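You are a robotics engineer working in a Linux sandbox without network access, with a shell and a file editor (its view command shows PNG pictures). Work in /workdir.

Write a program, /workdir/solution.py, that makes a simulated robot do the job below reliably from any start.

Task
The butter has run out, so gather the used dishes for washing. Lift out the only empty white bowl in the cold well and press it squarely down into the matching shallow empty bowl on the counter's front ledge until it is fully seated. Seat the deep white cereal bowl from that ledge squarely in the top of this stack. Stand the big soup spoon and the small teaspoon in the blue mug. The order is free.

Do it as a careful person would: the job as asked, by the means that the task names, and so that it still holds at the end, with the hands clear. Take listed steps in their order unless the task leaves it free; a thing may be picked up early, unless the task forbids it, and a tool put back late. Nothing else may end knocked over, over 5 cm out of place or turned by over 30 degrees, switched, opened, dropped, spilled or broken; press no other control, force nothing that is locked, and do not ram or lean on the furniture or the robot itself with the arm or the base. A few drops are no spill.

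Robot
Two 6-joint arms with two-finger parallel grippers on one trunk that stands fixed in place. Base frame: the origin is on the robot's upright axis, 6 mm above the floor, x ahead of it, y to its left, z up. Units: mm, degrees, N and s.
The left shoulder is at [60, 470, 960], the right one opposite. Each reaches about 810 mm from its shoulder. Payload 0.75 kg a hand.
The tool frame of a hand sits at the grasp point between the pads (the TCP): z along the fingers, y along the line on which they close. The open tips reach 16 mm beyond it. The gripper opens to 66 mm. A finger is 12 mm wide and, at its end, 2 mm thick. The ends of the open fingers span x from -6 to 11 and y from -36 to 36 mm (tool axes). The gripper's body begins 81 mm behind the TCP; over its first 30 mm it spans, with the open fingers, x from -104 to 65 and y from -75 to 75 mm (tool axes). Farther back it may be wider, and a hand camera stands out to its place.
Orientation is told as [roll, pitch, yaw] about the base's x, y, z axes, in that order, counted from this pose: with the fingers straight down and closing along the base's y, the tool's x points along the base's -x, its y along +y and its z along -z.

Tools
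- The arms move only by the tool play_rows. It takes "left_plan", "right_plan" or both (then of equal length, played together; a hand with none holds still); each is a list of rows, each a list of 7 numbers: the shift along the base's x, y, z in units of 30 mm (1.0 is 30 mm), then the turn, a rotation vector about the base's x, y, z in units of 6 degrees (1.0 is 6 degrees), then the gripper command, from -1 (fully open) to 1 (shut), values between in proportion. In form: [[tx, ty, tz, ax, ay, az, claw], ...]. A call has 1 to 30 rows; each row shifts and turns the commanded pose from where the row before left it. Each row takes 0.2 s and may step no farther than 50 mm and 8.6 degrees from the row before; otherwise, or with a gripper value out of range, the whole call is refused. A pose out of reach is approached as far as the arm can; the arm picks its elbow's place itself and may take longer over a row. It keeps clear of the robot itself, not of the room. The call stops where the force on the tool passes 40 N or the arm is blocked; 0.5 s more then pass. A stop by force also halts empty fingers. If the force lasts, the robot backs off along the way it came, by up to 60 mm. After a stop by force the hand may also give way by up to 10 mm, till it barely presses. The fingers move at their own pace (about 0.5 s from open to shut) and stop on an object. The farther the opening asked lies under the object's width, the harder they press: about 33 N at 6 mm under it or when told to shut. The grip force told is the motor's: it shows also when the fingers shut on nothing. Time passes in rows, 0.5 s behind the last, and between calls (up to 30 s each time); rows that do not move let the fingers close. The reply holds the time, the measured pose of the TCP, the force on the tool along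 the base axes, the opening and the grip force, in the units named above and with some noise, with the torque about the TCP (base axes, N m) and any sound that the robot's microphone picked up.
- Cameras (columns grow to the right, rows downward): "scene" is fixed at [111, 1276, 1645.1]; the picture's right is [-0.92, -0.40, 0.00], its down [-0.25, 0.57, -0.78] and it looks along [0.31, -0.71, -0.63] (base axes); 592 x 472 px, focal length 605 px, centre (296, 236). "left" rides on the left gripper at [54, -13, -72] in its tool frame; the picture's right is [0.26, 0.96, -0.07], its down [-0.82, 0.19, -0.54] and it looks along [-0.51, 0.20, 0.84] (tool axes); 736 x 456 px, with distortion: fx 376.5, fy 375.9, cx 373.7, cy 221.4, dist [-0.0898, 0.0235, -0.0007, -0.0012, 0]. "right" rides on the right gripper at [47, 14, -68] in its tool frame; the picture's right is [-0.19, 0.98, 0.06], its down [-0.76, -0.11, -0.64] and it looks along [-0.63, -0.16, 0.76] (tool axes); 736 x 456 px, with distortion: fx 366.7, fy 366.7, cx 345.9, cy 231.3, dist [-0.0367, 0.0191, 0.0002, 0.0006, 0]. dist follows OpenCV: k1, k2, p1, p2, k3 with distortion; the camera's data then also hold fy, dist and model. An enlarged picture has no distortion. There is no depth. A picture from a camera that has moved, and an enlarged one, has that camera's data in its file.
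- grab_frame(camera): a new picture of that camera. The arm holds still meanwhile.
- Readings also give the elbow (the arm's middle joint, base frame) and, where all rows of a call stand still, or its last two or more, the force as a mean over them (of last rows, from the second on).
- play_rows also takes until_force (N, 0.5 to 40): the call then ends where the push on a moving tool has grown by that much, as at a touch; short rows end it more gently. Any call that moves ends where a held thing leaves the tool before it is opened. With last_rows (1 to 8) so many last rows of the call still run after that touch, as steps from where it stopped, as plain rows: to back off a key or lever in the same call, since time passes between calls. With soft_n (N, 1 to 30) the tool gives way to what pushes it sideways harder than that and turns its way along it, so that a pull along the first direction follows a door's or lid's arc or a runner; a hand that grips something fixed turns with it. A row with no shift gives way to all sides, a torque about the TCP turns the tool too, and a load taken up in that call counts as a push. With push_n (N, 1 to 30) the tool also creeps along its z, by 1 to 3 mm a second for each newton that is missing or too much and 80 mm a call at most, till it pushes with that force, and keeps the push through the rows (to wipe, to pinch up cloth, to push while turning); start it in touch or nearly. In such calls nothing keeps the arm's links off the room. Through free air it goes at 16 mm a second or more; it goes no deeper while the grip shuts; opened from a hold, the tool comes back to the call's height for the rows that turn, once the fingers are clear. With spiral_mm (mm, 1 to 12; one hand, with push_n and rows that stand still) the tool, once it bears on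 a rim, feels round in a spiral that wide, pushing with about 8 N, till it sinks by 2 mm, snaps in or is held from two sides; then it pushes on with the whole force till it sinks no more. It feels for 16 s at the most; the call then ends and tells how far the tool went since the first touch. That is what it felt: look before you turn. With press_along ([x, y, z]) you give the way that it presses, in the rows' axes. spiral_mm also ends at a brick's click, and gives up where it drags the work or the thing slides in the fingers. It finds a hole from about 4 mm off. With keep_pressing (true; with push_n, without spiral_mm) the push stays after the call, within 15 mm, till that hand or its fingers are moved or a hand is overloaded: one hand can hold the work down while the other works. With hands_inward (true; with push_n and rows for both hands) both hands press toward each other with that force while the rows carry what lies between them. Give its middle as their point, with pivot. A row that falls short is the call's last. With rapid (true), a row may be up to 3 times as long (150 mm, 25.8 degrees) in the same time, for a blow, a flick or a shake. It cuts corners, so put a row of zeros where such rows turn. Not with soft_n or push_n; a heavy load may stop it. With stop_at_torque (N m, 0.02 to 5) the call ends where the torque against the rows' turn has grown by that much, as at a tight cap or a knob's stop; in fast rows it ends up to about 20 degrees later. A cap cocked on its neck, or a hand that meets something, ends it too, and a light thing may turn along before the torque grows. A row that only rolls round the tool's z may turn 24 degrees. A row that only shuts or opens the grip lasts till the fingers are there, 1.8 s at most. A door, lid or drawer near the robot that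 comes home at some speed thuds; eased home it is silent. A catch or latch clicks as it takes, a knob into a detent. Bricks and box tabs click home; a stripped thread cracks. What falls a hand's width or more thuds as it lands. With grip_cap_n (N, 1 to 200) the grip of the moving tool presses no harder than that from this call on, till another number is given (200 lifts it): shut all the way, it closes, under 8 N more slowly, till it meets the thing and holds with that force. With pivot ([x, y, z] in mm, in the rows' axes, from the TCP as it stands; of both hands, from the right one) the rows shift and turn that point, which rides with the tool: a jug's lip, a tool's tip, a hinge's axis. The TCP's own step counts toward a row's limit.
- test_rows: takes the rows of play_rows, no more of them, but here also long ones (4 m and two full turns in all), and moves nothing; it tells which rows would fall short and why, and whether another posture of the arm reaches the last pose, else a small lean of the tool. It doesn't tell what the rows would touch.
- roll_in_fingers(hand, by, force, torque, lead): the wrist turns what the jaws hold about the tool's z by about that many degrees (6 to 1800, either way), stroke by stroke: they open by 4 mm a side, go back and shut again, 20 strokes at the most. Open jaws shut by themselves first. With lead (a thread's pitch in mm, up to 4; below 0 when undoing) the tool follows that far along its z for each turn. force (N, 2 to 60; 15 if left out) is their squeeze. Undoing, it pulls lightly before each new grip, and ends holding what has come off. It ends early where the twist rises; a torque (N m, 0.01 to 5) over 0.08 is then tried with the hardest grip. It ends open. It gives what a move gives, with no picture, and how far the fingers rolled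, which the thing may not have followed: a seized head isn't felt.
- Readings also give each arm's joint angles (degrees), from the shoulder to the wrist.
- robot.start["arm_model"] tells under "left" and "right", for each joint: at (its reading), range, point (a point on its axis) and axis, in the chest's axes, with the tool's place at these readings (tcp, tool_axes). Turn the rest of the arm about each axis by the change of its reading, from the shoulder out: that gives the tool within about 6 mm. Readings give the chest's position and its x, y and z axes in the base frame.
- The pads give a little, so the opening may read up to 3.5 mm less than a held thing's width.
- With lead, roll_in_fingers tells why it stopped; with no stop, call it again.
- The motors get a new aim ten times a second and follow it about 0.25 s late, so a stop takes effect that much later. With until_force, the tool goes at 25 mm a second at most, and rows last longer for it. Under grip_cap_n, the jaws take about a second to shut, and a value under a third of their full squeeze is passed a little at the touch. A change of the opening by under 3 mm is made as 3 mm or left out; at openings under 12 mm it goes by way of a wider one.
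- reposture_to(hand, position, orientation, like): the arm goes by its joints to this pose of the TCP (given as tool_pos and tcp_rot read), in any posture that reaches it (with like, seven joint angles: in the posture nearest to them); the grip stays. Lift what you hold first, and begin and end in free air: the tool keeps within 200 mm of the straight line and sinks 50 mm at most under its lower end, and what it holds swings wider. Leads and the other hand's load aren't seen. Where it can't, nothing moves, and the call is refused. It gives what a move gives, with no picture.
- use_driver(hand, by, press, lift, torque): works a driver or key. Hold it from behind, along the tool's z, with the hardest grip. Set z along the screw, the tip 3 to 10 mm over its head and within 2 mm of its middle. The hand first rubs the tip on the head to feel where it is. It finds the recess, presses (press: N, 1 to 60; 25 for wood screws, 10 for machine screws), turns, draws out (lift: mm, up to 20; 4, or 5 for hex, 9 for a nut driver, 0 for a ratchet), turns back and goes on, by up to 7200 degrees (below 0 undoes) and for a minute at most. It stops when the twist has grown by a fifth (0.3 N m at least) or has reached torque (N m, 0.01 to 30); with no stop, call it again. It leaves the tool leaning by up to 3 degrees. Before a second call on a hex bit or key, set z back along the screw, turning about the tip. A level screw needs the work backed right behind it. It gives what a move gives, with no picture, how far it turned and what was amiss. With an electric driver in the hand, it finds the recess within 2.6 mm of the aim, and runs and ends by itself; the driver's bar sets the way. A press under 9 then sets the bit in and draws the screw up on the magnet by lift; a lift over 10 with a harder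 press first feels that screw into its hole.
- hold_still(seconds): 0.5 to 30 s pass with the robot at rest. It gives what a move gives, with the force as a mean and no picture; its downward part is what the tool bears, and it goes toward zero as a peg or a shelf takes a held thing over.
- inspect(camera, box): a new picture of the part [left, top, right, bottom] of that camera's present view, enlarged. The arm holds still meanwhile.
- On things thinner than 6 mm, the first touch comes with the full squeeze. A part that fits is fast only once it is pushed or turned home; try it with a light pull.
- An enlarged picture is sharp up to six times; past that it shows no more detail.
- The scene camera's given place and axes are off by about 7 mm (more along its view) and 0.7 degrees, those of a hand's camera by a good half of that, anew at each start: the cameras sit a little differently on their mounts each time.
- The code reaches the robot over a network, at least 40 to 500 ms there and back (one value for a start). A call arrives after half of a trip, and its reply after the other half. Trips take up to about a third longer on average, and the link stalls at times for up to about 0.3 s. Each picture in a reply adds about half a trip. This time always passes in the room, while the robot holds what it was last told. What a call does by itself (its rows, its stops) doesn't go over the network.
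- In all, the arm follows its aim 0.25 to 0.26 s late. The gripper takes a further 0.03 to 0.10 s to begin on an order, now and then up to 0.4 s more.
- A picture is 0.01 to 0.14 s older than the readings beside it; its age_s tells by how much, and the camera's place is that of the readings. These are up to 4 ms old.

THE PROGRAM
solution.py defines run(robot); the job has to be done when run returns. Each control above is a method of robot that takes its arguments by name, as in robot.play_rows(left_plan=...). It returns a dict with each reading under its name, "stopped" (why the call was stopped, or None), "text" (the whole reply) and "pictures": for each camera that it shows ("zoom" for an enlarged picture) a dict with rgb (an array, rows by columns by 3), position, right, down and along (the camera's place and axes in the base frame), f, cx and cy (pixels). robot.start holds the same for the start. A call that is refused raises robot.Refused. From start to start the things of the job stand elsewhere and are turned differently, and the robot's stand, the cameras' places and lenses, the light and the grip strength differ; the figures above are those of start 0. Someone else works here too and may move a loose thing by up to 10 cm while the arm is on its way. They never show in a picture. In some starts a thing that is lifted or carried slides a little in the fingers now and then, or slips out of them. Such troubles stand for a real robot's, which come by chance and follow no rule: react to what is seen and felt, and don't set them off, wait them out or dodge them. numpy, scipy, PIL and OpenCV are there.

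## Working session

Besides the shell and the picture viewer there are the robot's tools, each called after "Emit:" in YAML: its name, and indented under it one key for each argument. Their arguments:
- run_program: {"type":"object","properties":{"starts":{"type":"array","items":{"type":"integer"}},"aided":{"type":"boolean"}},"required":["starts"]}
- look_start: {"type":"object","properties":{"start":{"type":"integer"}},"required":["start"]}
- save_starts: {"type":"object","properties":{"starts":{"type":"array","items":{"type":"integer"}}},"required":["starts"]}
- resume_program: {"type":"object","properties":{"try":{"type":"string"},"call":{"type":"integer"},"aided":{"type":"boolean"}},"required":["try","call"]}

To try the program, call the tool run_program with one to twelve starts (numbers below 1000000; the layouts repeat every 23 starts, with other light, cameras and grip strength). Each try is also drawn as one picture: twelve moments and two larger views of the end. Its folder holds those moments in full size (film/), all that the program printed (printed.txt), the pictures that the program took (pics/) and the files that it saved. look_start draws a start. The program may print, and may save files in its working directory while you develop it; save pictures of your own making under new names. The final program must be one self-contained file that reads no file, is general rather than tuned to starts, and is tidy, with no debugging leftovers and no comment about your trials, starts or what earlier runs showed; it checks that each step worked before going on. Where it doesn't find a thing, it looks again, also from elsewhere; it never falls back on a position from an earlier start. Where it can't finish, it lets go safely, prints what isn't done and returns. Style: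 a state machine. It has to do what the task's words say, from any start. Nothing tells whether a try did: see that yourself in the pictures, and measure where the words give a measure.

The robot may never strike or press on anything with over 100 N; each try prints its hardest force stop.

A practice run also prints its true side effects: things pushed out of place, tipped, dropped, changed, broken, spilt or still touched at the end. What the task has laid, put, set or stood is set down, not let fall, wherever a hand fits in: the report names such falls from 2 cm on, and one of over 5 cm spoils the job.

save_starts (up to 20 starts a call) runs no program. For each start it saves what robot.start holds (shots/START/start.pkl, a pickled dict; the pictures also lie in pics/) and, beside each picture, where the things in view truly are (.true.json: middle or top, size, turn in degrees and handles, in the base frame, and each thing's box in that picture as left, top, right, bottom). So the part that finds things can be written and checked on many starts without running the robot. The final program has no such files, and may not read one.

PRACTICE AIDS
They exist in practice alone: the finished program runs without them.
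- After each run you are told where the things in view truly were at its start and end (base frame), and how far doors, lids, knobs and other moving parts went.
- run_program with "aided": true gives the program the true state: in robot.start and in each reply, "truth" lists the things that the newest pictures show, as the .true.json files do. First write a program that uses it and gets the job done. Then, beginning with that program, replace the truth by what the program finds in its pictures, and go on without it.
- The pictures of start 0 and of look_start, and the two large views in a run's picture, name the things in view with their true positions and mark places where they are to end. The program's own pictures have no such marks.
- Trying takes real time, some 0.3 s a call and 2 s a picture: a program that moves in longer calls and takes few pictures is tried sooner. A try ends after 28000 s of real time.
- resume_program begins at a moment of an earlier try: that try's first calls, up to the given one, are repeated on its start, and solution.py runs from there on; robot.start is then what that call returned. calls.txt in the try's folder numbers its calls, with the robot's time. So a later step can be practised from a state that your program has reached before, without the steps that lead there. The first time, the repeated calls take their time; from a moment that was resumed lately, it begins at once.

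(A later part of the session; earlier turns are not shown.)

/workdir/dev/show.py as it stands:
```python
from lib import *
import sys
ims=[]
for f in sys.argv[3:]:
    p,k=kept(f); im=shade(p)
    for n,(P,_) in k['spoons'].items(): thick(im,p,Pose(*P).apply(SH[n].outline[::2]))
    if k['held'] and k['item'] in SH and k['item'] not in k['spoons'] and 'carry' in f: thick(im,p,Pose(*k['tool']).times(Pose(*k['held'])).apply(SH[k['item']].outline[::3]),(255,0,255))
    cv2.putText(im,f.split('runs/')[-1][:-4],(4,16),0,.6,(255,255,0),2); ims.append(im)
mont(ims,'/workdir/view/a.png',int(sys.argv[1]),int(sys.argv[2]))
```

```bash
cd /workdir && grep -v -e sight -e quality runs/012_start9/log.txt | awk '!/play/ || /FORCE|SLIP|stopped/' | cut -c1-200 | head -110
```

```text
  TRUE mug [537.0, 307.0, 950.0] moved [-41. 888.   0.] yaw -26.0 tilt 0 z [903.0, 998.0]
STATE look_round  call 0 t 0 cpu 0
  food [array([0., 0.]), array([ -10.1, -164.2])] wall 98
  ERR shal1 [ 2.9 -5.4  1.9] cere1 [ 4.  -5.4  2.3] butt1 [ 4.1 -8.3 -3. ] blue1 [ 2.7 -7.4  2.2] counter 904.8
STATE find_bowl butter bowl call 19 t 33.4 cpu 4
  ERR shal1 [ 2.5 -3.2  2.3] cere1 [ 3.  -3.   2.9] butt1 [ 2.8 -3.9 -2.7] blue1 [ 2.9 -5.4  2.6] counter 905.2
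  GRASP left -15 clear -1 [770.1 554.3 811.4] fingers [ 0.5 -0.5 -0.7] q [ 6.6 69.2 28.4  0.9 47.6 21.4] turns [37.7 -8.4] relay None
STATE take_bowl butter bowl call 21 t 37.2 cpu 6
  still left False None
  still scene True 0.91 0.63 [-0.4  0.1  0.8]
     play 34 l 7  at [771.5 556.1 886.5] err [ -3.5   5.3 -63.8] [ 0.8  5.  -0.6] F [-24.9  -2.5  -2.3] bend 17 gap 4.0 stopped in row 4 (left hand): FORCE at 40 N 
     play 35 l 6  at [770.3 554.8 885.3] err [ -4.7   4.  -65.1] [ 0.5  5.3 -0.3] F [14.2  0.8  1.9] bend 18 gap 4.0 stopped in row 4 (left hand): FORCE at 40 N 
     play 37 l 7  at [776.3 552.3 962.1] err [  1.3   1.5 -58.2] [-0.6  4.8 -0.1] F [-13.4  -1.6  -0.8] bend 16 gap 4.0 stopped in row 3 (left hand): FORCE at 40 N 
STATE carry_bowl butter bowl call 38 t 64.3 cpu 6
  TRUE butter bowl [560.0, 473.0, 1003.0] moved [-188.  -13.  209.] yaw -62.0 tilt 5 z [969.0, 1038.0]
  HELD pic butter bowl err [ 3.4 -6.7  5. ] in tool [-1.9 -8.9 -0.2] tilt 1.3 5
  held_bowl (array([-1.4,  2.7,  4.2]), np.float64(7.5)) stack seen True
  ERR shal1 [ 2.6 -3.3  2.3] cere1 [ 3.1 -3.1  2.9] blue1 [ 3.  -5.5  2.6] counter 905.2
  HELD end butter bowl err [ 3.3 -4.2  1.6] in tool [-1.2 -5.2  1.7] tilt 6.4 5
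STATE nest_bowl butter bowl call 41 t 69.7 cpu 6
STATE square_bowl butter bowl call 50 t 84.1 cpu 6
  TRUE butter bowl [560.0, 475.0, 938.0] moved [  0.   2. -65.] yaw -59.0 tilt 3 z [909.0, 966.0]
  TRUE spare bowl [561.0, 474.0, 928.0] moved [-1.  4.  0.] yaw -82.0 tilt 0 z [903.0, 952.0]
  top tilt [ 0.6 -3. ] true 3
STATE press_bowl butter bowl call 51 t 84.1 cpu 7
  pressed 18 at 1.6
  top tilt [ 0.5 -0.4] true 2
STATE find_bowl cereal bowl call 58 t 100.4 cpu 7
  ERR cere1 [ 4.  -4.8  2.4] butt2 [ 3.4 -5.8 -2.3] blue1 [ 3.1 -6.8  2. ] counter 904.7
  GRASP left 33 clear 43 [565.  692.2 970.5] fingers [ 0.2 -0.2 -1. ] q [ 29.8  38.1  52.1 -15.7  85.7 -16.7] turns [0. 0.] relay None
STATE take_bowl cereal bowl call 60 t 105.9 cpu 9
  still left True 0.93 0.46 [ 0.1 -0.4  0.2]
STATE carry_bowl cereal bowl call 71 t 123.0 cpu 9
  TRUE cereal bowl [561.0, 475.0, 1011.0] moved [ -51. -171.   74.] yaw 50.0 tilt 1 z [976.0, 1046.0]
  HELD pic cereal bowl err [ 2.9 -4.8  2.8] in tool [-1.6 -5.9 -0.9] tilt 0.2 1
  held_bowl (array([-0.7, -0.7,  0.9]), np.float64(1.6)) stack seen False
  ERR butt2 [ 3.4 -5.8 -2.3] blue1 [ 3.1 -6.8  2. ] counter 904.7
  HELD end cereal bowl err [ 3.4 -4.7  2.2] in tool [-2.  -5.8 -0.3] tilt 1.4 1
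STATE nest_bowl cereal bowl call 74 t 127.3 cpu 10
STATE square_bowl cereal bowl call 83 t 141.1 cpu 10
  TRUE butter bowl [561.0, 474.0, 936.0] moved [ 0. -1. -1.] yaw -62.0 tilt 0 z [911.0, 961.0]
  TRUE cereal bowl [560.0, 474.0, 952.0] moved [ -1.  -1. -59.] yaw 49.0 tilt 0 z [917.0, 986.0]
  top tilt [-1.9  0.3] true 0
STATE press_bowl cereal bowl call 86 t 144.5 cpu 11
  pressed 18 at 3.2
  top tilt [-2.   0.3] true 0
STATE find_spoon teaspoon call 95 t 162.3 cpu 12
  spoons soup spoon err [5.3 4.  1.2] yaw -0.2
  spoons teaspoon err [-3.8  5.   1.3] yaw 0.2
  spoons teaspoon err [-0.9  5.9  1.3] yaw 0.0
  ERR cere2 [ 2.9 -6.   0.6] blue1 [ 2.7 -7.8  1.7] counter 904.3
  GRASP left 40 clear 50 [529.2  76.3 920.7] fingers [-0.3  0.  -0.9] q [-43.   45.2  49.   11.1  69.7 147.8] turns [-0.  0.] relay [483.2 107.3 904.3]
STATE take_spoon teaspoon call 99 t 180.6 cpu 25
  handle True teaspoon err [-0.9  5.4  1.3] yaw 0.0
STATE shift_spoon teaspoon call 111 t 204.5 cpu 26
STATE find_spoon teaspoon call 118 t 217.7 cpu 26
  TRUE teaspoon [483.0, 109.0, 910.0] moved [-55.  29.   0.] yaw -134.0 tilt 0 z [903.0, 917.0]
  spoons teaspoon err [2.5 3.6 2.4] yaw -0.8
  ERR cere2 [ 2.9 -5.1  1.6] blue1 [ 2.8 -6.2  3. ] counter 905.4
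  GRASP left 63 clear 45 [504.2 125.2 923.7] fingers [ 0.5  0.  -0.9] q [-28.7  55.8  30.8 -25.7 101.  100.2] turns [0. 0.] relay None
STATE take_spoon teaspoon call 120 t 222.1 cpu 27
  handle True teaspoon err [2.5 2.7 2.4] yaw -0.8
STATE carry_spoon teaspoon call 131 t 242.2 cpu 28
  TRUE teaspoon [540.0, 318.0, 1087.0] moved [ 57. 209. 177.] yaw -168.0 tilt 79 z [1017.0, 1157.0]
  HELD pic teaspoon err [ 1.  -4.   5.7] in tool [ 4.5  4.1 -3.5] tilt 78.7 79
  ERR cere2 [ 2.7 -5.5  1.7] blue1 [ 2.5 -6.6  3.1] counter 905.4
  HELD end teaspoon err [ 0.8 -4.4  5.8] in tool [ 4.4  4.5 -3.8] tilt 78.7 79
STATE stand_spoon teaspoon call 134 t 247.1 cpu 28
STATE check_spoon teaspoon call 144 t 262.3 cpu 28
  TRUE teaspoon [546.0, 320.0, 976.0] moved [   6.    2. -111.] yaw -169.0 tilt 72 z [907.0, 1045.0]
  in mug left True teaspoon err [-1.8  6.8 -1.7] yaw 2.1
STATE find_spoon soup spoon call 147 t 267.8 cpu 29
  spoons soup spoon err [4.3 1.9 3.6] yaw -0.2
  ERR cere2 [ 2.6 -5.5  2.7] blue1 [ 2.5 -6.4  4.3] counter 906.6
  GRASP left 50 clear 28 [411.7 247.6 922.8] fingers [ 0.  0. -1.] q [-32.   15.2  97.2   0.7  67.8  65.4] turns [ 0. -0.] relay None
STATE take_spoon soup spoon call 149 t 272.2 cpu 31
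  handle True soup spoon err [4.3 1.8 3.6] yaw -0.2
STATE carry_spoon soup spoon call 160 t 291.3 cpu 31
  TRUE soup spoon [542.0, 318.0, 1106.0] moved [136.  94. 194.] yaw -170.0 tilt 75 z [1018.0, 1194.0]
  HELD pic soup spoon err [ 0.4 -5.9  3.9] in tool [ 3.5  5.9 -1.9] tilt 75.0 75
  ERR cere2 [ 2.5 -5.8  2.8] blue1 [ 2.3 -6.7  4.4] counter 906.7
  HELD end soup spoon err [ 0.2 -6.3  4. ] in tool [ 3.5  6.2 -2.1] tilt 75.0 75
STATE stand_spoon soup spoon call 163 t 297.6 cpu 32
SETBACK Setback("the soup spoon doesn't go into the mug")
STATE recover soup spoon call 169 t 305.4 cpu 32
     play 170 l 19  at [433.1 256.2 993.2] err [21.4  8.7 25.5] [  9.9 -10.6  -4.8] F [-2.6  2.4 -2.3] bend 78 gap 0.0 SLIP
STATE find_spoon soup spoon call 171 t 311.8 cpu 32
  TRUE soup spoon [421.0, 169.0, 916.0] moved [-121. -149. -190.] yaw 36.0 tilt 172 z [898.0, 934.0]
  TRUE teaspoon [422.0, 177.0, 915.0] moved [-124. -143.  -61.] yaw 17.0 tilt 142 z [887.0, 943.0]
  TRUE mug [475.0, 189.0, 933.0] moved [ -62. -118.  -17.] yaw -68.0 tilt 89 z [872.0, 994.0]
  spoons
  spoons
  spoons
  spoons
  spoons
  spoons
  spoons
     play 190 r 7  at [ 467.4  150.7 1099.2] err [ 50.9 -11.8 -28.9] [ 6.8 14.7  3.6] F [-17.  -23.1  -5.9] bend 21 gap 66.0 stopped in row 3 (right hand): FORCE at 40 N 
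     play 191 r 6  at [ 454.6  153.7 1105.3] err [ 38.1  -8.8 -22.8] [ 4.4 11.2  2.1] F [-11.1 -17.7  -5. ] bend 23 gap 66.0 stopped in row 4 (right hand): FORCE at 40 N 
     play 192 r 4  at [ 444.6  155.7 1118.3] err [28.1 -6.8 -9.8] [3.2 7.6 1.2] F [-18.5 -30.2 -10.3] bend 23 gap 66.0 stopped in row 3 (right hand): FORCE at 40 N 
     play 193 r 3  at [ 432.   160.7 1120.3] err [15.5 -1.8 -7.8] [1.6 4.1 0.3] F [-13.5 -25.7 -10.1] bend 25 gap 66.0 stopped in row 4 (right hand): FORCE at 40 N 
     play 194 r 2  at [ 422.4  162.8 1126. ] err [ 5.9  0.2 -2.1] [0.8 1.3 0.2] F [ -8.3 -16.5  -6.4] bend 27 gap 66.0 stopped in row 3 (right hand): FORCE at 40 N 
     play 200 r 18  at [ 425.1  116.3 1108.7] err [-36.1  21.7  30.2] [ 12.3  44.1 -30.9] F [-6.  -8.1 -5.2] bend 21 gap 66.0 stopped in row 9 (right hand): FORCE at 40 N 
  spoons
  spoons
  spoons
  spoons
  spoons
SETBACK Setback('the soup spoon is not found')
STATE recover soup spoon call 213 t 444.1 cpu 82
```

```bash
cd /workdir && sed -n '/STATE stand_spoon soup/,/STATE find_spoon/p' runs/012_start9/log.txt | cut -c1-200; for s in 4 22; do echo == $s; grep -B14 -A22 SLIP runs/012_start$s/log.txt | grep -v -e sight -e quality | cut -c1-200; done; cd dev; python show.py 2 760 ../runs/012_start9/k163* ../runs/012_start9/k14[67]* ../runs/012_start9/k172*
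```

```text
STATE stand_spoon soup spoon call 163 t 297.6 cpu 32
     play 164 l 1  at [ 541.8  312.3 1123.8] err [-0.2  0.  -0.3] [ 0.2 -0.2  0. ] F [-0.9  0.2  3.8] bend 94 gap 8.4 
     play 165 l 2  at [ 541.5  311.7 1103.5] err [-0.5 -0.6  0.4] [0.1 0.2 0.1] F [ 0.  -1.1  5.2] bend 96 gap 8.4 
     play 166 l 2  at [ 542.3  311.2 1076.5] err [ 0.4 -1.1 -1.5] [-0.1 -0.1  0. ] F [ 0.3 -0.7  4.9] bend 99 gap 8.4 
     play 167 l 2  at [ 541.2  311.1 1053.5] err [-0.8 -1.2  0.5] [ 0.  -0.  -0.3] F [ 1.2 -0.3  4.1] bend 102 gap 8.4 
     play 168 l 1  at [ 541.9  312.7 1047.4] err [-0.   0.4  7.3] [-0.2 -0.8 -0.1] F [ 1.4 -0.8  9. ] bend 103 gap 8.4 
     play 169 l 1  at [ 542.4  313.6 1047. ] err [0.5 1.3 7. ] [ 0.3 -1.   0.2] F [-2.8  3.4  9.6] bend 103 gap 8.4 
SETBACK Setback("the soup spoon doesn't go into the mug")
STATE recover soup spoon call 169 t 305.4 cpu 32
     play 170 l 19  at [433.1 256.2 993.2] err [21.4  8.7 25.5] [  9.9 -10.6  -4.8] F [-2.6  2.4 -2.3] bend 78 gap 0.0 SLIP
     play 171 l 5  at [ 433.7  256.7 1046.8] err [0.6 0.5 3.6] [ 0.1 -0.3 -0.2] F [-0.3 -0.2 -9.2] bend 69 gap 0.0 
STATE find_spoon soup spoon call 171 t 311.8 cpu 32
== 4
  spoons soup spoon err [-4.9 -3.   5.3] yaw -0.3
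  ERR cere3 [ 2.6 -5.4  6.4] blue1 [ 0.6 -6.9  6.8] counter 915.3
  GRASP right 39 clear 48 [367.4  90.3 933.5] fingers [ 0.4  0.  -0.9] q [ 58.6  51.5  34.5   9.8  73.5 -18.4] turns [ 0. -0.] relay [364.8  15.  915.3]
STATE take_spoon soup spoon call 165 t 298.5 cpu 49
     play 166 r 6  at [ 366.7   88.  1048. ] err [-0.7 -2.3  4.5] [ 0.3 -0.2 -0.1] F [-15.7 -25.5  -9.3] bend 20 gap 33.9 
     play 167 r 2  at [ 367.8   90.2 1012.5] err [ 0.3 -0.1  4. ] [ 0.3 -0.3  0.2] F [ -5.7 -10.7   0.9] bend 19 gap 33.9 
     play 168 r 2  at [368.6  90.  975.4] err [ 1.1 -0.3 -3.1] [-0.3  0.3 -0.4] F [-15.2 -25.8  -6.8] bend 15 gap 33.9 
  handle True soup spoon err [-4.9 -2.5  5.3] yaw -0.3
     play 170 r 1  at [367.6  90.6 958.6] err [0.7 0.2 0.1] [ 0.2 -0.1  0.3] F [ 0.5 -0.4  5.6] bend 15 gap 33.9 
     play 171 r 1  at [366.   90.9 935.1] err [ -1.    0.5 -10.4] [-0.9  0.4  0.1] F [20.6 32.5  2.4] bend 19 gap 33.9 
     play 172 r 1  at [365.9  90.2 941.1] err [-1.  -0.2  1.6] [ 0.1 -0.2  0. ] F [19.7 32.9  4. ] bend 22 gap 33.9 
     play 173 r 0 {'push_n': 3, 'press_along': [0, 0, -1]} at [365.3  89.8 931. ] err   F [14.6 24.8  8.1] bend 29 gap 33.7 
     play 174 r 0  at [363.5  90.4 930.6] err   F [ 0.4  1.1 -0.4] bend 29 gap 6.9 
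     play 175 r 2  at [364.6  89.6 951.7] err [ 1.1 -0.8  1.1] [-0.  -0.2 -0.3] F [-16.2 -26.5  -5.5] bend 25 gap 8.3 
     play 176 r 2  at [364.8  90.  954. ] err [  1.3  -0.4 -21.6] [-0.  -0.2 -0.3] F [3.  5.7 2.2] bend 24 gap 0.0 SLIP
SETBACK Slip('the right hand has lost its hold')
STATE recover soup spoon call 176 t 314.4 cpu 49
     play 177 r 2  at [366.5  90.9 985.6] err [-0.9  0.6  7.1] [ 0.7 -0.5  0.4] F [-15.3 -23.7  -6.3] bend 15 gap 0.0 SLIP
     play 178 r 5  at [ 366.5   90.6 1028.5] err [ 0.  -0.3 -7.2] [-0.7  0.6 -0.1] F [18.1 31.7  7.9] bend 18 gap 0.0 
     play 179 r 5  at [ 368.    91.9 1079.9] err [1.5 1.3 1.4] [ 0.4 -0.3  0.2] F [15.9 25.9  8.9] bend 15 gap 0.0 
STATE find_spoon soup spoon call 179 t 319.1 cpu 49
  TRUE soup spoon [368.0, 102.0, 919.0] moved [ 0. -5.  0.] yaw 78.0 tilt 4 z [908.0, 930.0]
  spoons
  spoons
     play 182 r 17  at [ 323.4 -271.2 1155.3] err [ 1.4 -1.2  3.3] [-0.  -0.3 -0.3] F [13.5 12.3  8.8] bend 57 gap 65.7 
  spoons
     play 184 r 10  at [ 297.5 -469.7 1161.5] err [-2.5  0.3  1.6] [-0.   0.1  0.2] F [11.8  2.2 10. ] bend 79 gap 65.7 
     play 185 l 17  at [ 328.4  109.2 1134.6] err [ 1.9  1.3 -1.7] [ 0.6  0.5 -0.1] F [-13.5  19.6 -15.2] bend 44 gap 65.9 
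  spoons soup spoon err [-6.8 -3.   5.6] yaw -0.3
     play 187 l 3  at [ 347.3  148.4 1115.4] err [ 0.6 -0.2  0.8] [-0.5 -0.5  0. ] F [ 0.2 -0.9  4.6] bend 45 gap 65.9 
== 22
  GRASP left 33 clear 46 [566.9 456.4 967.4] fingers [-0.2 -0.3 -1. ] q [  5.9  40.9  48.  -18.1 104.1  33.1] turns [0. 0.] relay None
STATE take_bowl cereal bowl call 65 t 104.5 cpu 11
     play 66 l 7  at [ 567.3  456.5 1121.7] err [0.5 0.1 4.4] [-0.2 -0.2  0.3] F [-17.8  -3.   -9. ] bend 15 gap 39.8 
     play 67 l 3  at [ 566.6  458.  1076.2] err [-0.3  1.7 -1.2] [ 0.1 -0.1  0.4] F [-1.7  0.5  3. ] bend 18 gap 39.8 
     play 68 l 2  at [ 565.9  456.5 1044.6] err [-0.9  0.2  2.3] [-0.1 -0.1 -0.1] F [-23.   -2.1  -9.2] bend 17 gap 39.8 
     play 69 l 2  at [ 566.8  455.9 1016.3] err [-0.  -0.4  3.9] [ 0.1 -0.5  0.1] F [22.8  3.2  8.6] bend 24 gap 39.8 
  still left True 1.00 0.31 [1.5 0.  0.5]
     play 71 l 2  at [567.1 455.5 980.4] err [ 0.3 -0.9 -6.9] [ 0.1  0.5 -0.1] F [29.3  3.2  5.4] bend 33 gap 39.8 
     play 72 l 1  at [566.8 455.1 970.2] err [-0.  -1.3 -3.2] [ 0.   0.7 -0.2] F [31.3  2.5  4.4] bend 35 gap 39.8 
     play 73 l 1  at [567.  456.4 966.9] err [ 0.1  0.  -0.4] [-0.   0.1 -0.3] F [30.8  2.8  4.8] bend 37 gap 39.8 
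     play 74 l 0  at [566.7 456.7 967.3] err   F [19.1  0.8  1. ] bend 37 gap 4.1 
     play 75 l 3  at [567.  457.4 991.5] err [ 0.3  0.8 -0.8] [0.3 0.  0.4] F [-29.2  -3.4 -11.3] bend 31 gap 4.1 
     play 76 l 3  at [ 566.6  456.3 1017.5] err [-0.1 -0.4  0.2] [-0.2 -0.2  0.1] F [-31.2  -4.1 -13.5] bend 24 gap 4.1 
STATE carry_bowl cereal bowl call 76 t 119.8 cpu 11
     play 77 l 11  at [ 540.6  357.6 1063.3] err [23.  82.5  1.2] [  1.3  -0.3 -13.7] F [4.4 0.3 2.4] bend 34 gap 0.0 SLIP
SETBACK Slip('the left hand has lost its hold')
STATE recover cereal bowl call 77 t 122.7 cpu 11
     play 78 l 6  at [ 570.3  457.7 1005.7] err [ 3.5  1.3 -6.7] [0.5 1.  0.1] F [-29.4  -4.   -9. ] bend 21 gap 0.0 SLIP
     play 79 l 5  at [ 569.8  457.8 1052. ] err [-0.5  0.1 -3.7] [-0.1  0.6  0. ] F [10.9  1.6 -0.9] bend 16 gap 0.0 
STATE find_bowl cereal bowl call 79 t 126.4 cpu 11
     play 80 l 9  at [ 435.9  419.  1161.6] err [ 1.4 -0.8 -1.1] [ 0.2 -0.4 -0.3] F [17.3 -1.   9.9] bend 53 gap 65.5 
  TRUE cereal bowl [547.0, 426.0, 930.0] moved [21. 30.  0.] yaw -175.0 tilt 0 z [896.0, 964.0]
     play 83 l 12  at [ 458.5  383.7 1198.4] err [-2.4  0.9  2.8] [0.2 0.  0.2] F [-16.9   4.1 -16.4] bend 33 gap 65.5 
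  ERR cere2 [ 5.4 -3.3  6.3] butt2 [ 3.5 -3.8  4.3] blue1 [ 0.5 -3.7  6.2] counter 901.8
  GRASP left 33 clear 46 [571.1 492.4 967.5] fingers [-0.1 -0.3 -1. ] q [ 10.5  39.1  51.1 -19.5  99.9  23.4] turns [0. 0.] relay None
STATE take_bowl cereal bowl call 84 t 133.4 cpu 14
     play 85 l 14  at [ 571.7  491.  1118.3] err [ 0.7 -1.3  0.8] [0.  0.2 0.2] F [-20.7  -5.1 -12. ] bend 16 gap 39.6 
     play 86 l 3  at [ 571.   494.4 1078.3] err [-0.1  2.1  0.8] [-0.  -0.1 -0.1] F [-25.7  -5.  -12.6] bend 15 gap 39.6 
     play 87 l 2  at [ 570.2  492.  1042.2] err [-0.8 -0.4 -0.3] [ 0.2 -0.2 -0.1] F [4.1 1.  5.9] bend 18 gap 39.6 
     play 88 l 2  at [ 572.1  491.4 1008.9] err [ 1.  -1.  -3.6] [-0.1  0.3 -0.4] F [33.3  6.2  8.3] bend 28 gap 39.6 
  still left True 0.97 0.28 [0.9 1.  0.7]
     play 90 l 2  at [570.9 492.2 987.8] err [-0.2 -0.1  0.3] [-0.1  0.   0.1] F [30.4  5.2  5.9] bend 36 gap 39.6 
     play 91 l 1  at [570.6 492.9 973.2] err [-0.4  0.5 -0.3] [-0.  0. -0.] F [29.3  5.3  3.9] bend 39 gap 39.6 
     play 92 l 1  at [570.8 492.8 967.2] err [-0.2  0.4 -0.3] [-0.  -0.1  0.2] F [27.5  4.3  4.1] bend 40 gap 39.6 
     play 93 l 0  at [571.  492.9 967.2] err   F [7.3 1.2 0.6] bend 40 gap 3.0 
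     play 94 l 3  at [570.4 494.  991.5] err [-0.6  1.1 -0.8] [0.3 0.3 0.4] F [-20.2  -4.6 -10.6] bend 35 gap 3.0 
     play 95 l 3  at [ 572.2  492.5 1017.9] err [ 1.3 -0.4  0.6] [-0.1 -0.   0.2] F [-28.9  -6.1 -12.4] bend 27 gap 3.0 
STATE carry_bowl cereal bowl call 95 t 149.6 cpu 14
```

View /workdir/view/a.png

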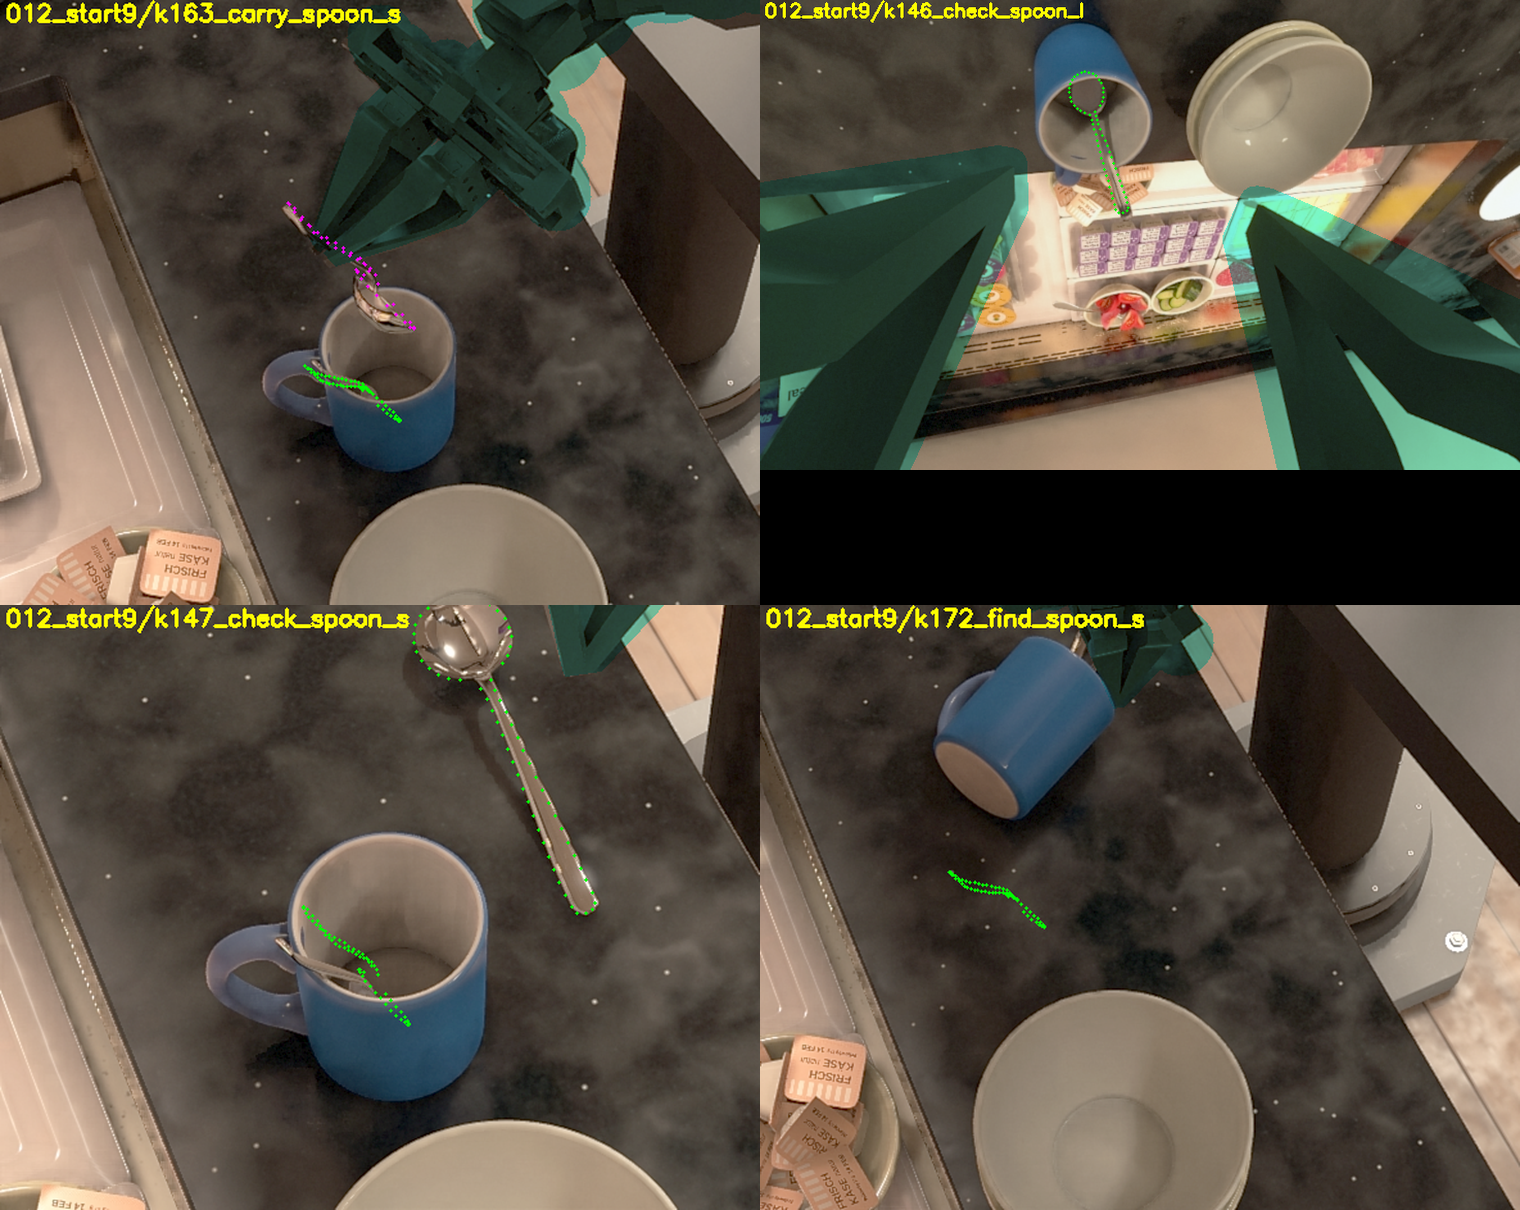

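```bash
cd /workdir && for s in 4 22 19; do echo == $s; grep -v -e sight -e quality -e ERR -e "HELD end" -e "  spoons$" runs/012_start$s/log.txt | awk '!/play/ || /SLIP/' | awk '!/STATE/ || /find|recover/' | cut -c1-170; done
```

```text
== 4
  food [array([0., 0.]), array([  -7.8, -163. ])] wall 95
STATE find_bowl butter bowl call 20 t 28.3 cpu 5
  GRASP left 9 clear 9 [711.3 378.6 820.6] fingers [ 0.4 -0.4 -0.8] q [ -7.5  59.6  41.2  -0.3  58.1 -27.5] turns [10.2  9.8] relay None
  still left True 0.92 0.32 [ 1.8 -2.   2.3]
  TRUE butter bowl [498.0, 303.0, 1004.0] moved [-217.  -12.  204.] yaw -39.0 tilt 7 z [967.0, 1042.0]
  HELD pic butter bowl err [  1.1 -17.3   6. ] in tool [ 11.6 -13.   -5.7] tilt 0.2 7
  held_bowl (array([-2.6,  6.2,  1.5]), np.float64(7.0)) stack seen True
  TRUE butter bowl [494.0, 296.0, 943.0] moved [ -4.  -7. -61.] yaw -37.0 tilt 1 z [917.0, 969.0]
  TRUE spare bowl [494.0, 296.0, 934.0] moved [-6.  2.  0.] yaw -97.0 tilt 0 z [909.0, 959.0]
  top tilt [ 1. -0.] true 1
  pressed 18 at -1.6
  top tilt [0.5 0.2] true 0
STATE find_bowl cereal bowl call 61 t 89.4 cpu 8
  GRASP left 33 clear 43 [554.7 528.3 979.4] fingers [-0.2 -0.3 -1. ] q [ 11.1  39.6  47.8  -8.9 104.8  39.7] turns [0. 0.] relay None
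  still left True 0.98 0.41 [ 0.2 -0.1 -2.2]
  TRUE butter bowl [493.0, 289.0, 943.0] moved [-1. -7.  0.] yaw -36.0 tilt 1 z [916.0, 970.0]
  TRUE cereal bowl [485.0, 297.0, 1009.0] moved [ -33. -177.   66.] yaw 112.0 tilt 3 z [970.0, 1048.0]
  TRUE spare bowl [494.0, 290.0, 934.0] moved [ 0. -6.  0.] yaw -96.0 tilt 0 z [909.0, 959.0]
  HELD pic cereal bowl err [ 7.6 -8.6 12.5] in tool [ -8.9 -10.6  -9.8] tilt 0.4 3
  held_bowl (array([3.9, 1.3, 0.8]), np.float64(4.4)) stack seen True
  TRUE cereal bowl [493.0, 289.0, 958.0] moved [  8.  -8. -51.] yaw 114.0 tilt 0 z [924.0, 993.0]
  top tilt [6.4 7.1] true 0
  pressed 6 at -28.8
  top tilt [0.5 0.6] true 0
  pressed 18 at -0.7
  top tilt [-0.4  0.2] true 0
STATE find_spoon teaspoon call 104 t 155.0 cpu 13
  spoons teaspoon err [-7.6  2.   3.1] yaw -0.3
  spoons soup spoon err [-6.5 -1.9  5.1] yaw -0.3
  spoons teaspoon err [-5.9  4.9  5.1] yaw 0.3
  GRASP right 51 clear 79 [ 548.3 -201.5  931.2] fingers [ 0.  0. -1.] q [ 27.8  46.1  42.7   4.1  90.3 100.7] turns [-0.  0.] relay None
  handle True teaspoon err [-5.9  1.4  5.1] yaw 0.3
  TRUE teaspoon [537.0, 70.0, 1096.0] moved [ -6. 240. 179.] yaw -154.0 tilt 78 z [1026.0, 1166.0]
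  HELD pic teaspoon err [ 1.8 -7.1  4.1] in tool [-3.7 -7.2 -2.2] tilt 78.3 78
  TRUE teaspoon [538.0, 63.0, 976.0] moved [   1.   -7. -120.] yaw -178.0 tilt 60 z [912.0, 1040.0]
  TRUE mug [527.0, 80.0, 957.0] moved [2. 0. 0.] yaw 81.0 tilt 0 z [909.0, 1004.0]
  in mug right False teaspoon err [-14.4   2.5   2.2] yaw 22.0
  in mug scene False teaspoon err [-14.4   2.5   2.2] yaw 22.0
  in mug right False teaspoon err [-14.4   2.5   2.2] yaw 22.0
  in mug scene False teaspoon err [-14.4   2.5   2.2] yaw 22.0
  in mug right True teaspoon err [-16.    6.7  -9.1] yaw -3.5
STATE find_spoon soup spoon call 163 t 291.5 cpu 46
  spoons soup spoon err [-4.9 -3.   5.3] yaw -0.3
  GRASP right 39 clear 48 [367.4  90.3 933.5] fingers [ 0.4  0.  -0.9] q [ 58.6  51.5  34.5   9.8  73.5 -18.4] turns [ 0. -0.] relay [364.8  15.  915.3]
  handle True soup spoon err [-4.9 -2.5  5.3] yaw -0.3
     play 176 r 2  at [364.8  90.  954. ] err [  1.3  -0.4 -21.6] [-0.  -0.2 -0.3] F [3.  5.7 2.2] bend 24 gap 0.0 SLIP
SETBACK Slip('the right hand has lost its hold')
STATE recover soup spoon call 176 t 314.4 cpu 49
     play 177 r 2  at [366.5  90.9 985.6] err [-0.9  0.6  7.1] [ 0.7 -0.5  0.4] F [-15.3 -23.7  -6.3] bend 15 gap 0.0 SLIP
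STATE find_spoon soup spoon call 179 t 319.1 cpu 49
  TRUE soup spoon [368.0, 102.0, 919.0] moved [ 0. -5.  0.] yaw 78.0 tilt 4 z [908.0, 930.0]
  spoons soup spoon err [-6.8 -3.   5.6] yaw -0.3
  spoons soup spoon err [-6.5 -3.1  5.1] yaw -0.1
  GRASP left 62 clear 59 [361.6  57.  931.5] fingers [ 0.3  0.  -0.9] q [-60.3  46.1  45.6  18.7 103.2  44.3] turns [ 0. -0.] relay None
  handle True soup spoon err [-6.5 -1.1  5.1] yaw -0.1
  TRUE soup spoon [527.0, 39.0, 1116.0] moved [159. -63. 197.] yaw 111.0 tilt 83 z [1027.0, 1206.0]
  HELD pic soup spoon err [-2.7 -5.2  2.1] in tool [-3.9 -4.2  2.4] tilt 78.3 83
  TRUE soup spoon [531.0, 27.0, 999.0] moved [   4.  -12. -117.] yaw 113.0 tilt 72 z [910.0, 1088.0]
  TRUE teaspoon [534.0, 68.0, 975.0] moved [-4.  5. -1.] yaw 175.0 tilt 61 z [909.0, 1041.0]
  in mug left False soup spoon err [-7.7  4.7  9.9] yaw -5.0
  in mug scene False soup spoon err [-7.7  4.7  9.9] yaw -5.0
  in mug left False soup spoon err [-7.7  4.7  9.9] yaw -5.0
  in mug scene False soup spoon err [-7.7  4.7  9.9] yaw -5.0
  in mug left True soup spoon err [-3.4  0.6 -1.2] yaw -8.3
== 22
  food [array([0., 0.]), array([  -0.3, -170.5])] wall 89
STATE find_bowl butter bowl call 19 t 33.6 cpu 5
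  GRASP left 7 clear 8 [696.9 307.6 812.4] fingers [ 0.3 -0.4 -0.8] q [ -9.9  65.2  31.9 -12.8  67.8 -34.1] turns [ 5.5 11. ] relay None
  still left True 0.69 0.27 [ 2.4 -0.   2.2]
  TRUE butter bowl [515.0, 211.0, 993.0] moved [-180.  -29.  206.] yaw -38.0 tilt 2 z [964.0, 1022.0]
  HELD pic butter bowl err [ 4.3 -8.2  6.7] in tool [  2.6 -10.6  -3.3] tilt 0.7 2
  held_bowl (array([-4. ,  1.7,  0.5]), np.float64(3.0)) stack seen True
  TRUE butter bowl [510.0, 209.0, 931.0] moved [ -5.  -2. -62.] yaw -34.0 tilt 4 z [900.0, 961.0]
  TRUE spare bowl [513.0, 208.0, 921.0] moved [-5.  3.  0.] yaw -75.0 tilt 0 z [896.0, 946.0]
  top tilt [ 4.1 -1.5] true 4
  pressed 6 at -18.7
  TRUE butter bowl [516.0, 207.0, 931.0] moved [ 6. -2.  0.] yaw -35.0 tilt 3 z [901.0, 960.0]
  top tilt [-2.4  1.1] true 3
  pressed 18 at -1.6
  TRUE butter bowl [514.0, 207.0, 930.0] moved [-2.  0. -1.] yaw -35.0 tilt 1 z [904.0, 956.0]
  top tilt [0.  0.1] true 1
STATE find_bowl cereal bowl call 63 t 99.6 cpu 9
  GRASP left 33 clear 46 [566.9 456.4 967.4] fingers [-0.2 -0.3 -1. ] q [  5.9  40.9  48.  -18.1 104.1  33.1] turns [0. 0.] relay None
  still left True 1.00 0.31 [1.5 0.  0.5]
     play 77 l 11  at [ 540.6  357.6 1063.3] err [23.  82.5  1.2] [  1.3  -0.3 -13.7] F [4.4 0.3 2.4] bend 34 gap 0.0 SLIP
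SETBACK Slip('the left hand has lost its hold')
STATE recover cereal bowl call 77 t 122.7 cpu 11
     play 78 l 6  at [ 570.3  457.7 1005.7] err [ 3.5  1.3 -6.7] [0.5 1.  0.1] F [-29.4  -4.   -9. ] bend 21 gap 0.0 SLIP
STATE find_bowl cereal bowl call 79 t 126.4 cpu 11
  TRUE cereal bowl [547.0, 426.0, 930.0] moved [21. 30.  0.] yaw -175.0 tilt 0 z [896.0, 964.0]
  GRASP left 33 clear 46 [571.1 492.4 967.5] fingers [-0.1 -0.3 -1. ] q [ 10.5  39.1  51.1 -19.5  99.9  23.4] turns [0. 0.] relay None
  still left True 0.97 0.28 [0.9 1.  0.7]
  TRUE cereal bowl [516.0, 207.0, 1004.0] moved [ -31. -219.   74.] yaw -164.0 tilt 1 z [969.0, 1040.0]
  HELD pic cereal bowl err [ 1.3 -3.7  7.7] in tool [-1.6 -5.7 -6.2] tilt 0.3 1
  held_bowl (array([-2.9,  0.7,  1.6]), np.float64(0.8)) stack seen True
  TRUE cereal bowl [513.0, 208.0, 945.0] moved [ -3.   1. -59.] yaw -164.0 tilt 0 z [911.0, 979.0]
  top tilt [ 0.9 -0.4] true 0
  pressed 18 at 0.8
  top tilt [ 0.8 -0.4] true 0
STATE find_spoon teaspoon call 115 t 177.7 cpu 16
  spoons soup spoon err [0.9 1.9 5.8] yaw -1.0
  spoons teaspoon err [2.6 4.6 4.1] yaw -0.2
  spoons teaspoon err [2.3 4.9 4.5] yaw 0.0
  GRASP right 65 clear 29 [ 357.6 -106.6  916.5] fingers [ 0.5  0.  -0.9] q [ 56.7  41.4  58.8 -14.3 103.5 -38.7] turns [0. 0.] relay None
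  handle True teaspoon err [2.3 4.6 4.5] yaw 0.0
  TRUE teaspoon [490.0, -92.0, 1084.0] moved [133.  46. 181.] yaw -108.0 tilt 80 z [1015.0, 1154.0]
  HELD pic teaspoon err [ 4.  -4.6  1.3] in tool [ 0.9 -5.2 -3.2] tilt 78.6 80
  TRUE teaspoon [490.0, -88.0, 970.0] moved [   0.    4. -114.] yaw -106.0 tilt 74 z [900.0, 1039.0]
  in mug right True teaspoon err [-0.1  6.  -0.9] yaw -2.8
STATE find_spoon soup spoon call 163 t 271.3 cpu 40
  spoons soup spoon err [0.9 8.4 4.3] yaw -0.2
  GRASP left 42 clear 40 [370.4 111.2 916.4] fingers [ 0.  0. -1.] q [-47.6  25.8  81.7  -3.6  74.7  44.3] turns [ 0. -0.] relay None
  handle True soup spoon err [0.9 9.1 4.3] yaw -0.2
  TRUE soup spoon [486.0, -132.0, 1100.0] moved [ 125. -216.  195.] yaw 103.0 tilt 85 z [1011.0, 1189.0]
  HELD pic soup spoon err [ 3.3 -2.8  5. ] in tool [ 5.4 -2.3  3.1] tilt 84.2 85
  TRUE soup spoon [490.0, -148.0, 986.0] moved [   4.  -16. -114.] yaw 108.0 tilt 72 z [899.0, 1074.0]
  TRUE teaspoon [499.0, -98.0, 968.0] moved [  9. -10.  -2.] yaw -149.0 tilt 71 z [900.0, 1037.0]
  in mug left False soup spoon err [-7.9 -3.2 13.9] yaw 0.0
  in mug scene False soup spoon err [-7.9 -3.2 13.9] yaw 0.0
  in mug left False soup spoon err [-7.9 -3.2 13.9] yaw 0.0
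  in mug scene False soup spoon err [-7.9 -3.2 13.9] yaw 0.0
  in mug left True soup spoon err [-5.1 -5.4  1.4] yaw 3.9
== 19
  food [array([0., 0.]), array([   3.9, -158.3])] wall 83
STATE find_bowl butter bowl call 19 t 35.8 cpu 4
  GRASP left 0 clear 8 [721.5 708.8 818.5] fingers [ 0.3 -0.5 -0.8] q [20.8 66.8 30.5 -6.2 51.6 57.2] turns [ 40.9 -18.8] relay None
  still left False None
  still scene True 1.00 0.42 [ 0.4 -0.   0.1]
  TRUE butter bowl [520.0, 611.0, 999.0] moved [-170.  -32.  202.] yaw -25.0 tilt 2 z [971.0, 1027.0]
  HELD pic butter bowl err [-1.2 -7.2  3.8] in tool [ 4.2 -6.2 -3.4] tilt 0.3 2
  held_bowl (array([-2.3,  2.1,  3.9]), np.float64(2.2)) stack seen True
  TRUE butter bowl [516.0, 608.0, 942.0] moved [ -4.  -3. -57.] yaw -22.0 tilt 0 z [916.0, 967.0]
  TRUE spare bowl [516.0, 608.0, 931.0] moved [-2.  1.  0.] yaw -77.0 tilt 0 z [906.0, 956.0]
  top tilt [-1.3 -2.3] true 0
  pressed 18 at -0.7
  top tilt [ 0.1 -0.9] true 0
STATE find_bowl cereal bowl call 58 t 104.5 cpu 8
  GRASP left 33 clear 45 [457.5 851.5 975.9] fingers [ 0.2 -0.2 -1. ] q [ 49.   45.3  37.8 -14.3  98.9   4.7] turns [0. 0.] relay None
  still left True 1.00 0.31 [-0.2  0.8  0.4]
  TRUE cereal bowl [511.0, 604.0, 1014.0] moved [   3. -199.   74.] yaw -105.0 tilt 3 z [975.0, 1052.0]
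  HELD pic cereal bowl err [6.7 0.5 4. ] in tool [-5.8 -4.5 -2.8] tilt 0.2 3
  held_bowl (array([ 6.5, -0.1, -0.6]), np.float64(2.8)) stack seen True
  TRUE cereal bowl [517.0, 608.0, 957.0] moved [  6.   4. -57.] yaw -104.0 tilt 0 z [922.0, 991.0]
  top tilt [0.8 0.5] true 0
  pressed 18 at 0.9
  top tilt [1.3 0.8] true 0
STATE find_spoon teaspoon call 92 t 159.1 cpu 12
  spoons teaspoon err [-1.6  6.4  3.9] yaw 1.2
  spoons soup spoon err [2.1 2.2 2.2] yaw 0.1
  spoons teaspoon err [1.1 2.  3.4] yaw 0.8
  GRASP left 66 clear 54 [446.8 200.9 925.4] fingers [ 0.5  0.  -0.9] q [ -27.3   15.4  100.8  -25.1   49.9 -110.6] turns [0. 0.] relay None
  handle True teaspoon err [1.1 2.8 3.4] yaw 0.8
  TRUE teaspoon [538.0, 429.0, 1095.0] moved [ 86. 260. 182.] yaw -155.0 tilt 78 z [1026.0, 1165.0]
  HELD pic teaspoon err [ 3.1 -1.9  2. ] in tool [-2.8 -3.   0.4] tilt 78.5 78
  TRUE teaspoon [544.0, 433.0, 979.0] moved [   6.    4. -116.] yaw -159.0 tilt 72 z [911.0, 1048.0]
  in mug left True teaspoon err [ 0.7  2.9 -3.4] yaw 3.4
STATE find_spoon soup spoon call 127 t 239.6 cpu 38
  spoons soup spoon err [1.6 2.1 2.8] yaw 0.1
  GRASP left 64 clear 49 [344.4 481.5 925.8] fingers [ 0.5  0.  -0.9] q [ 18.8  -1.5 123.7 -23.7  72.  -54.1] turns [0. 0.] relay None
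  handle True soup spoon err [1.6 3.  2.8] yaw 0.1
  TRUE soup spoon [542.0, 426.0, 1111.0] moved [201. -16. 195.] yaw -170.0 tilt 75 z [1023.0, 1199.0]
  HELD pic soup spoon err [ 2.9 -3.1  0.7] in tool [-2.  -3.7  1.2] tilt 75.1 75
  TRUE soup spoon [546.0, 426.0, 987.0] moved [   4.    0. -124.] yaw -172.0 tilt 57 z [906.0, 1067.0]
  in mug left False soup spoon err [-12.9   2.    6.8] yaw 4.0
  in mug scene False soup spoon err [-12.9   2.    6.8] yaw 4.0
  in mug left True soup spoon err [-3.8  3.2 -2.7] yaw -1.6
```

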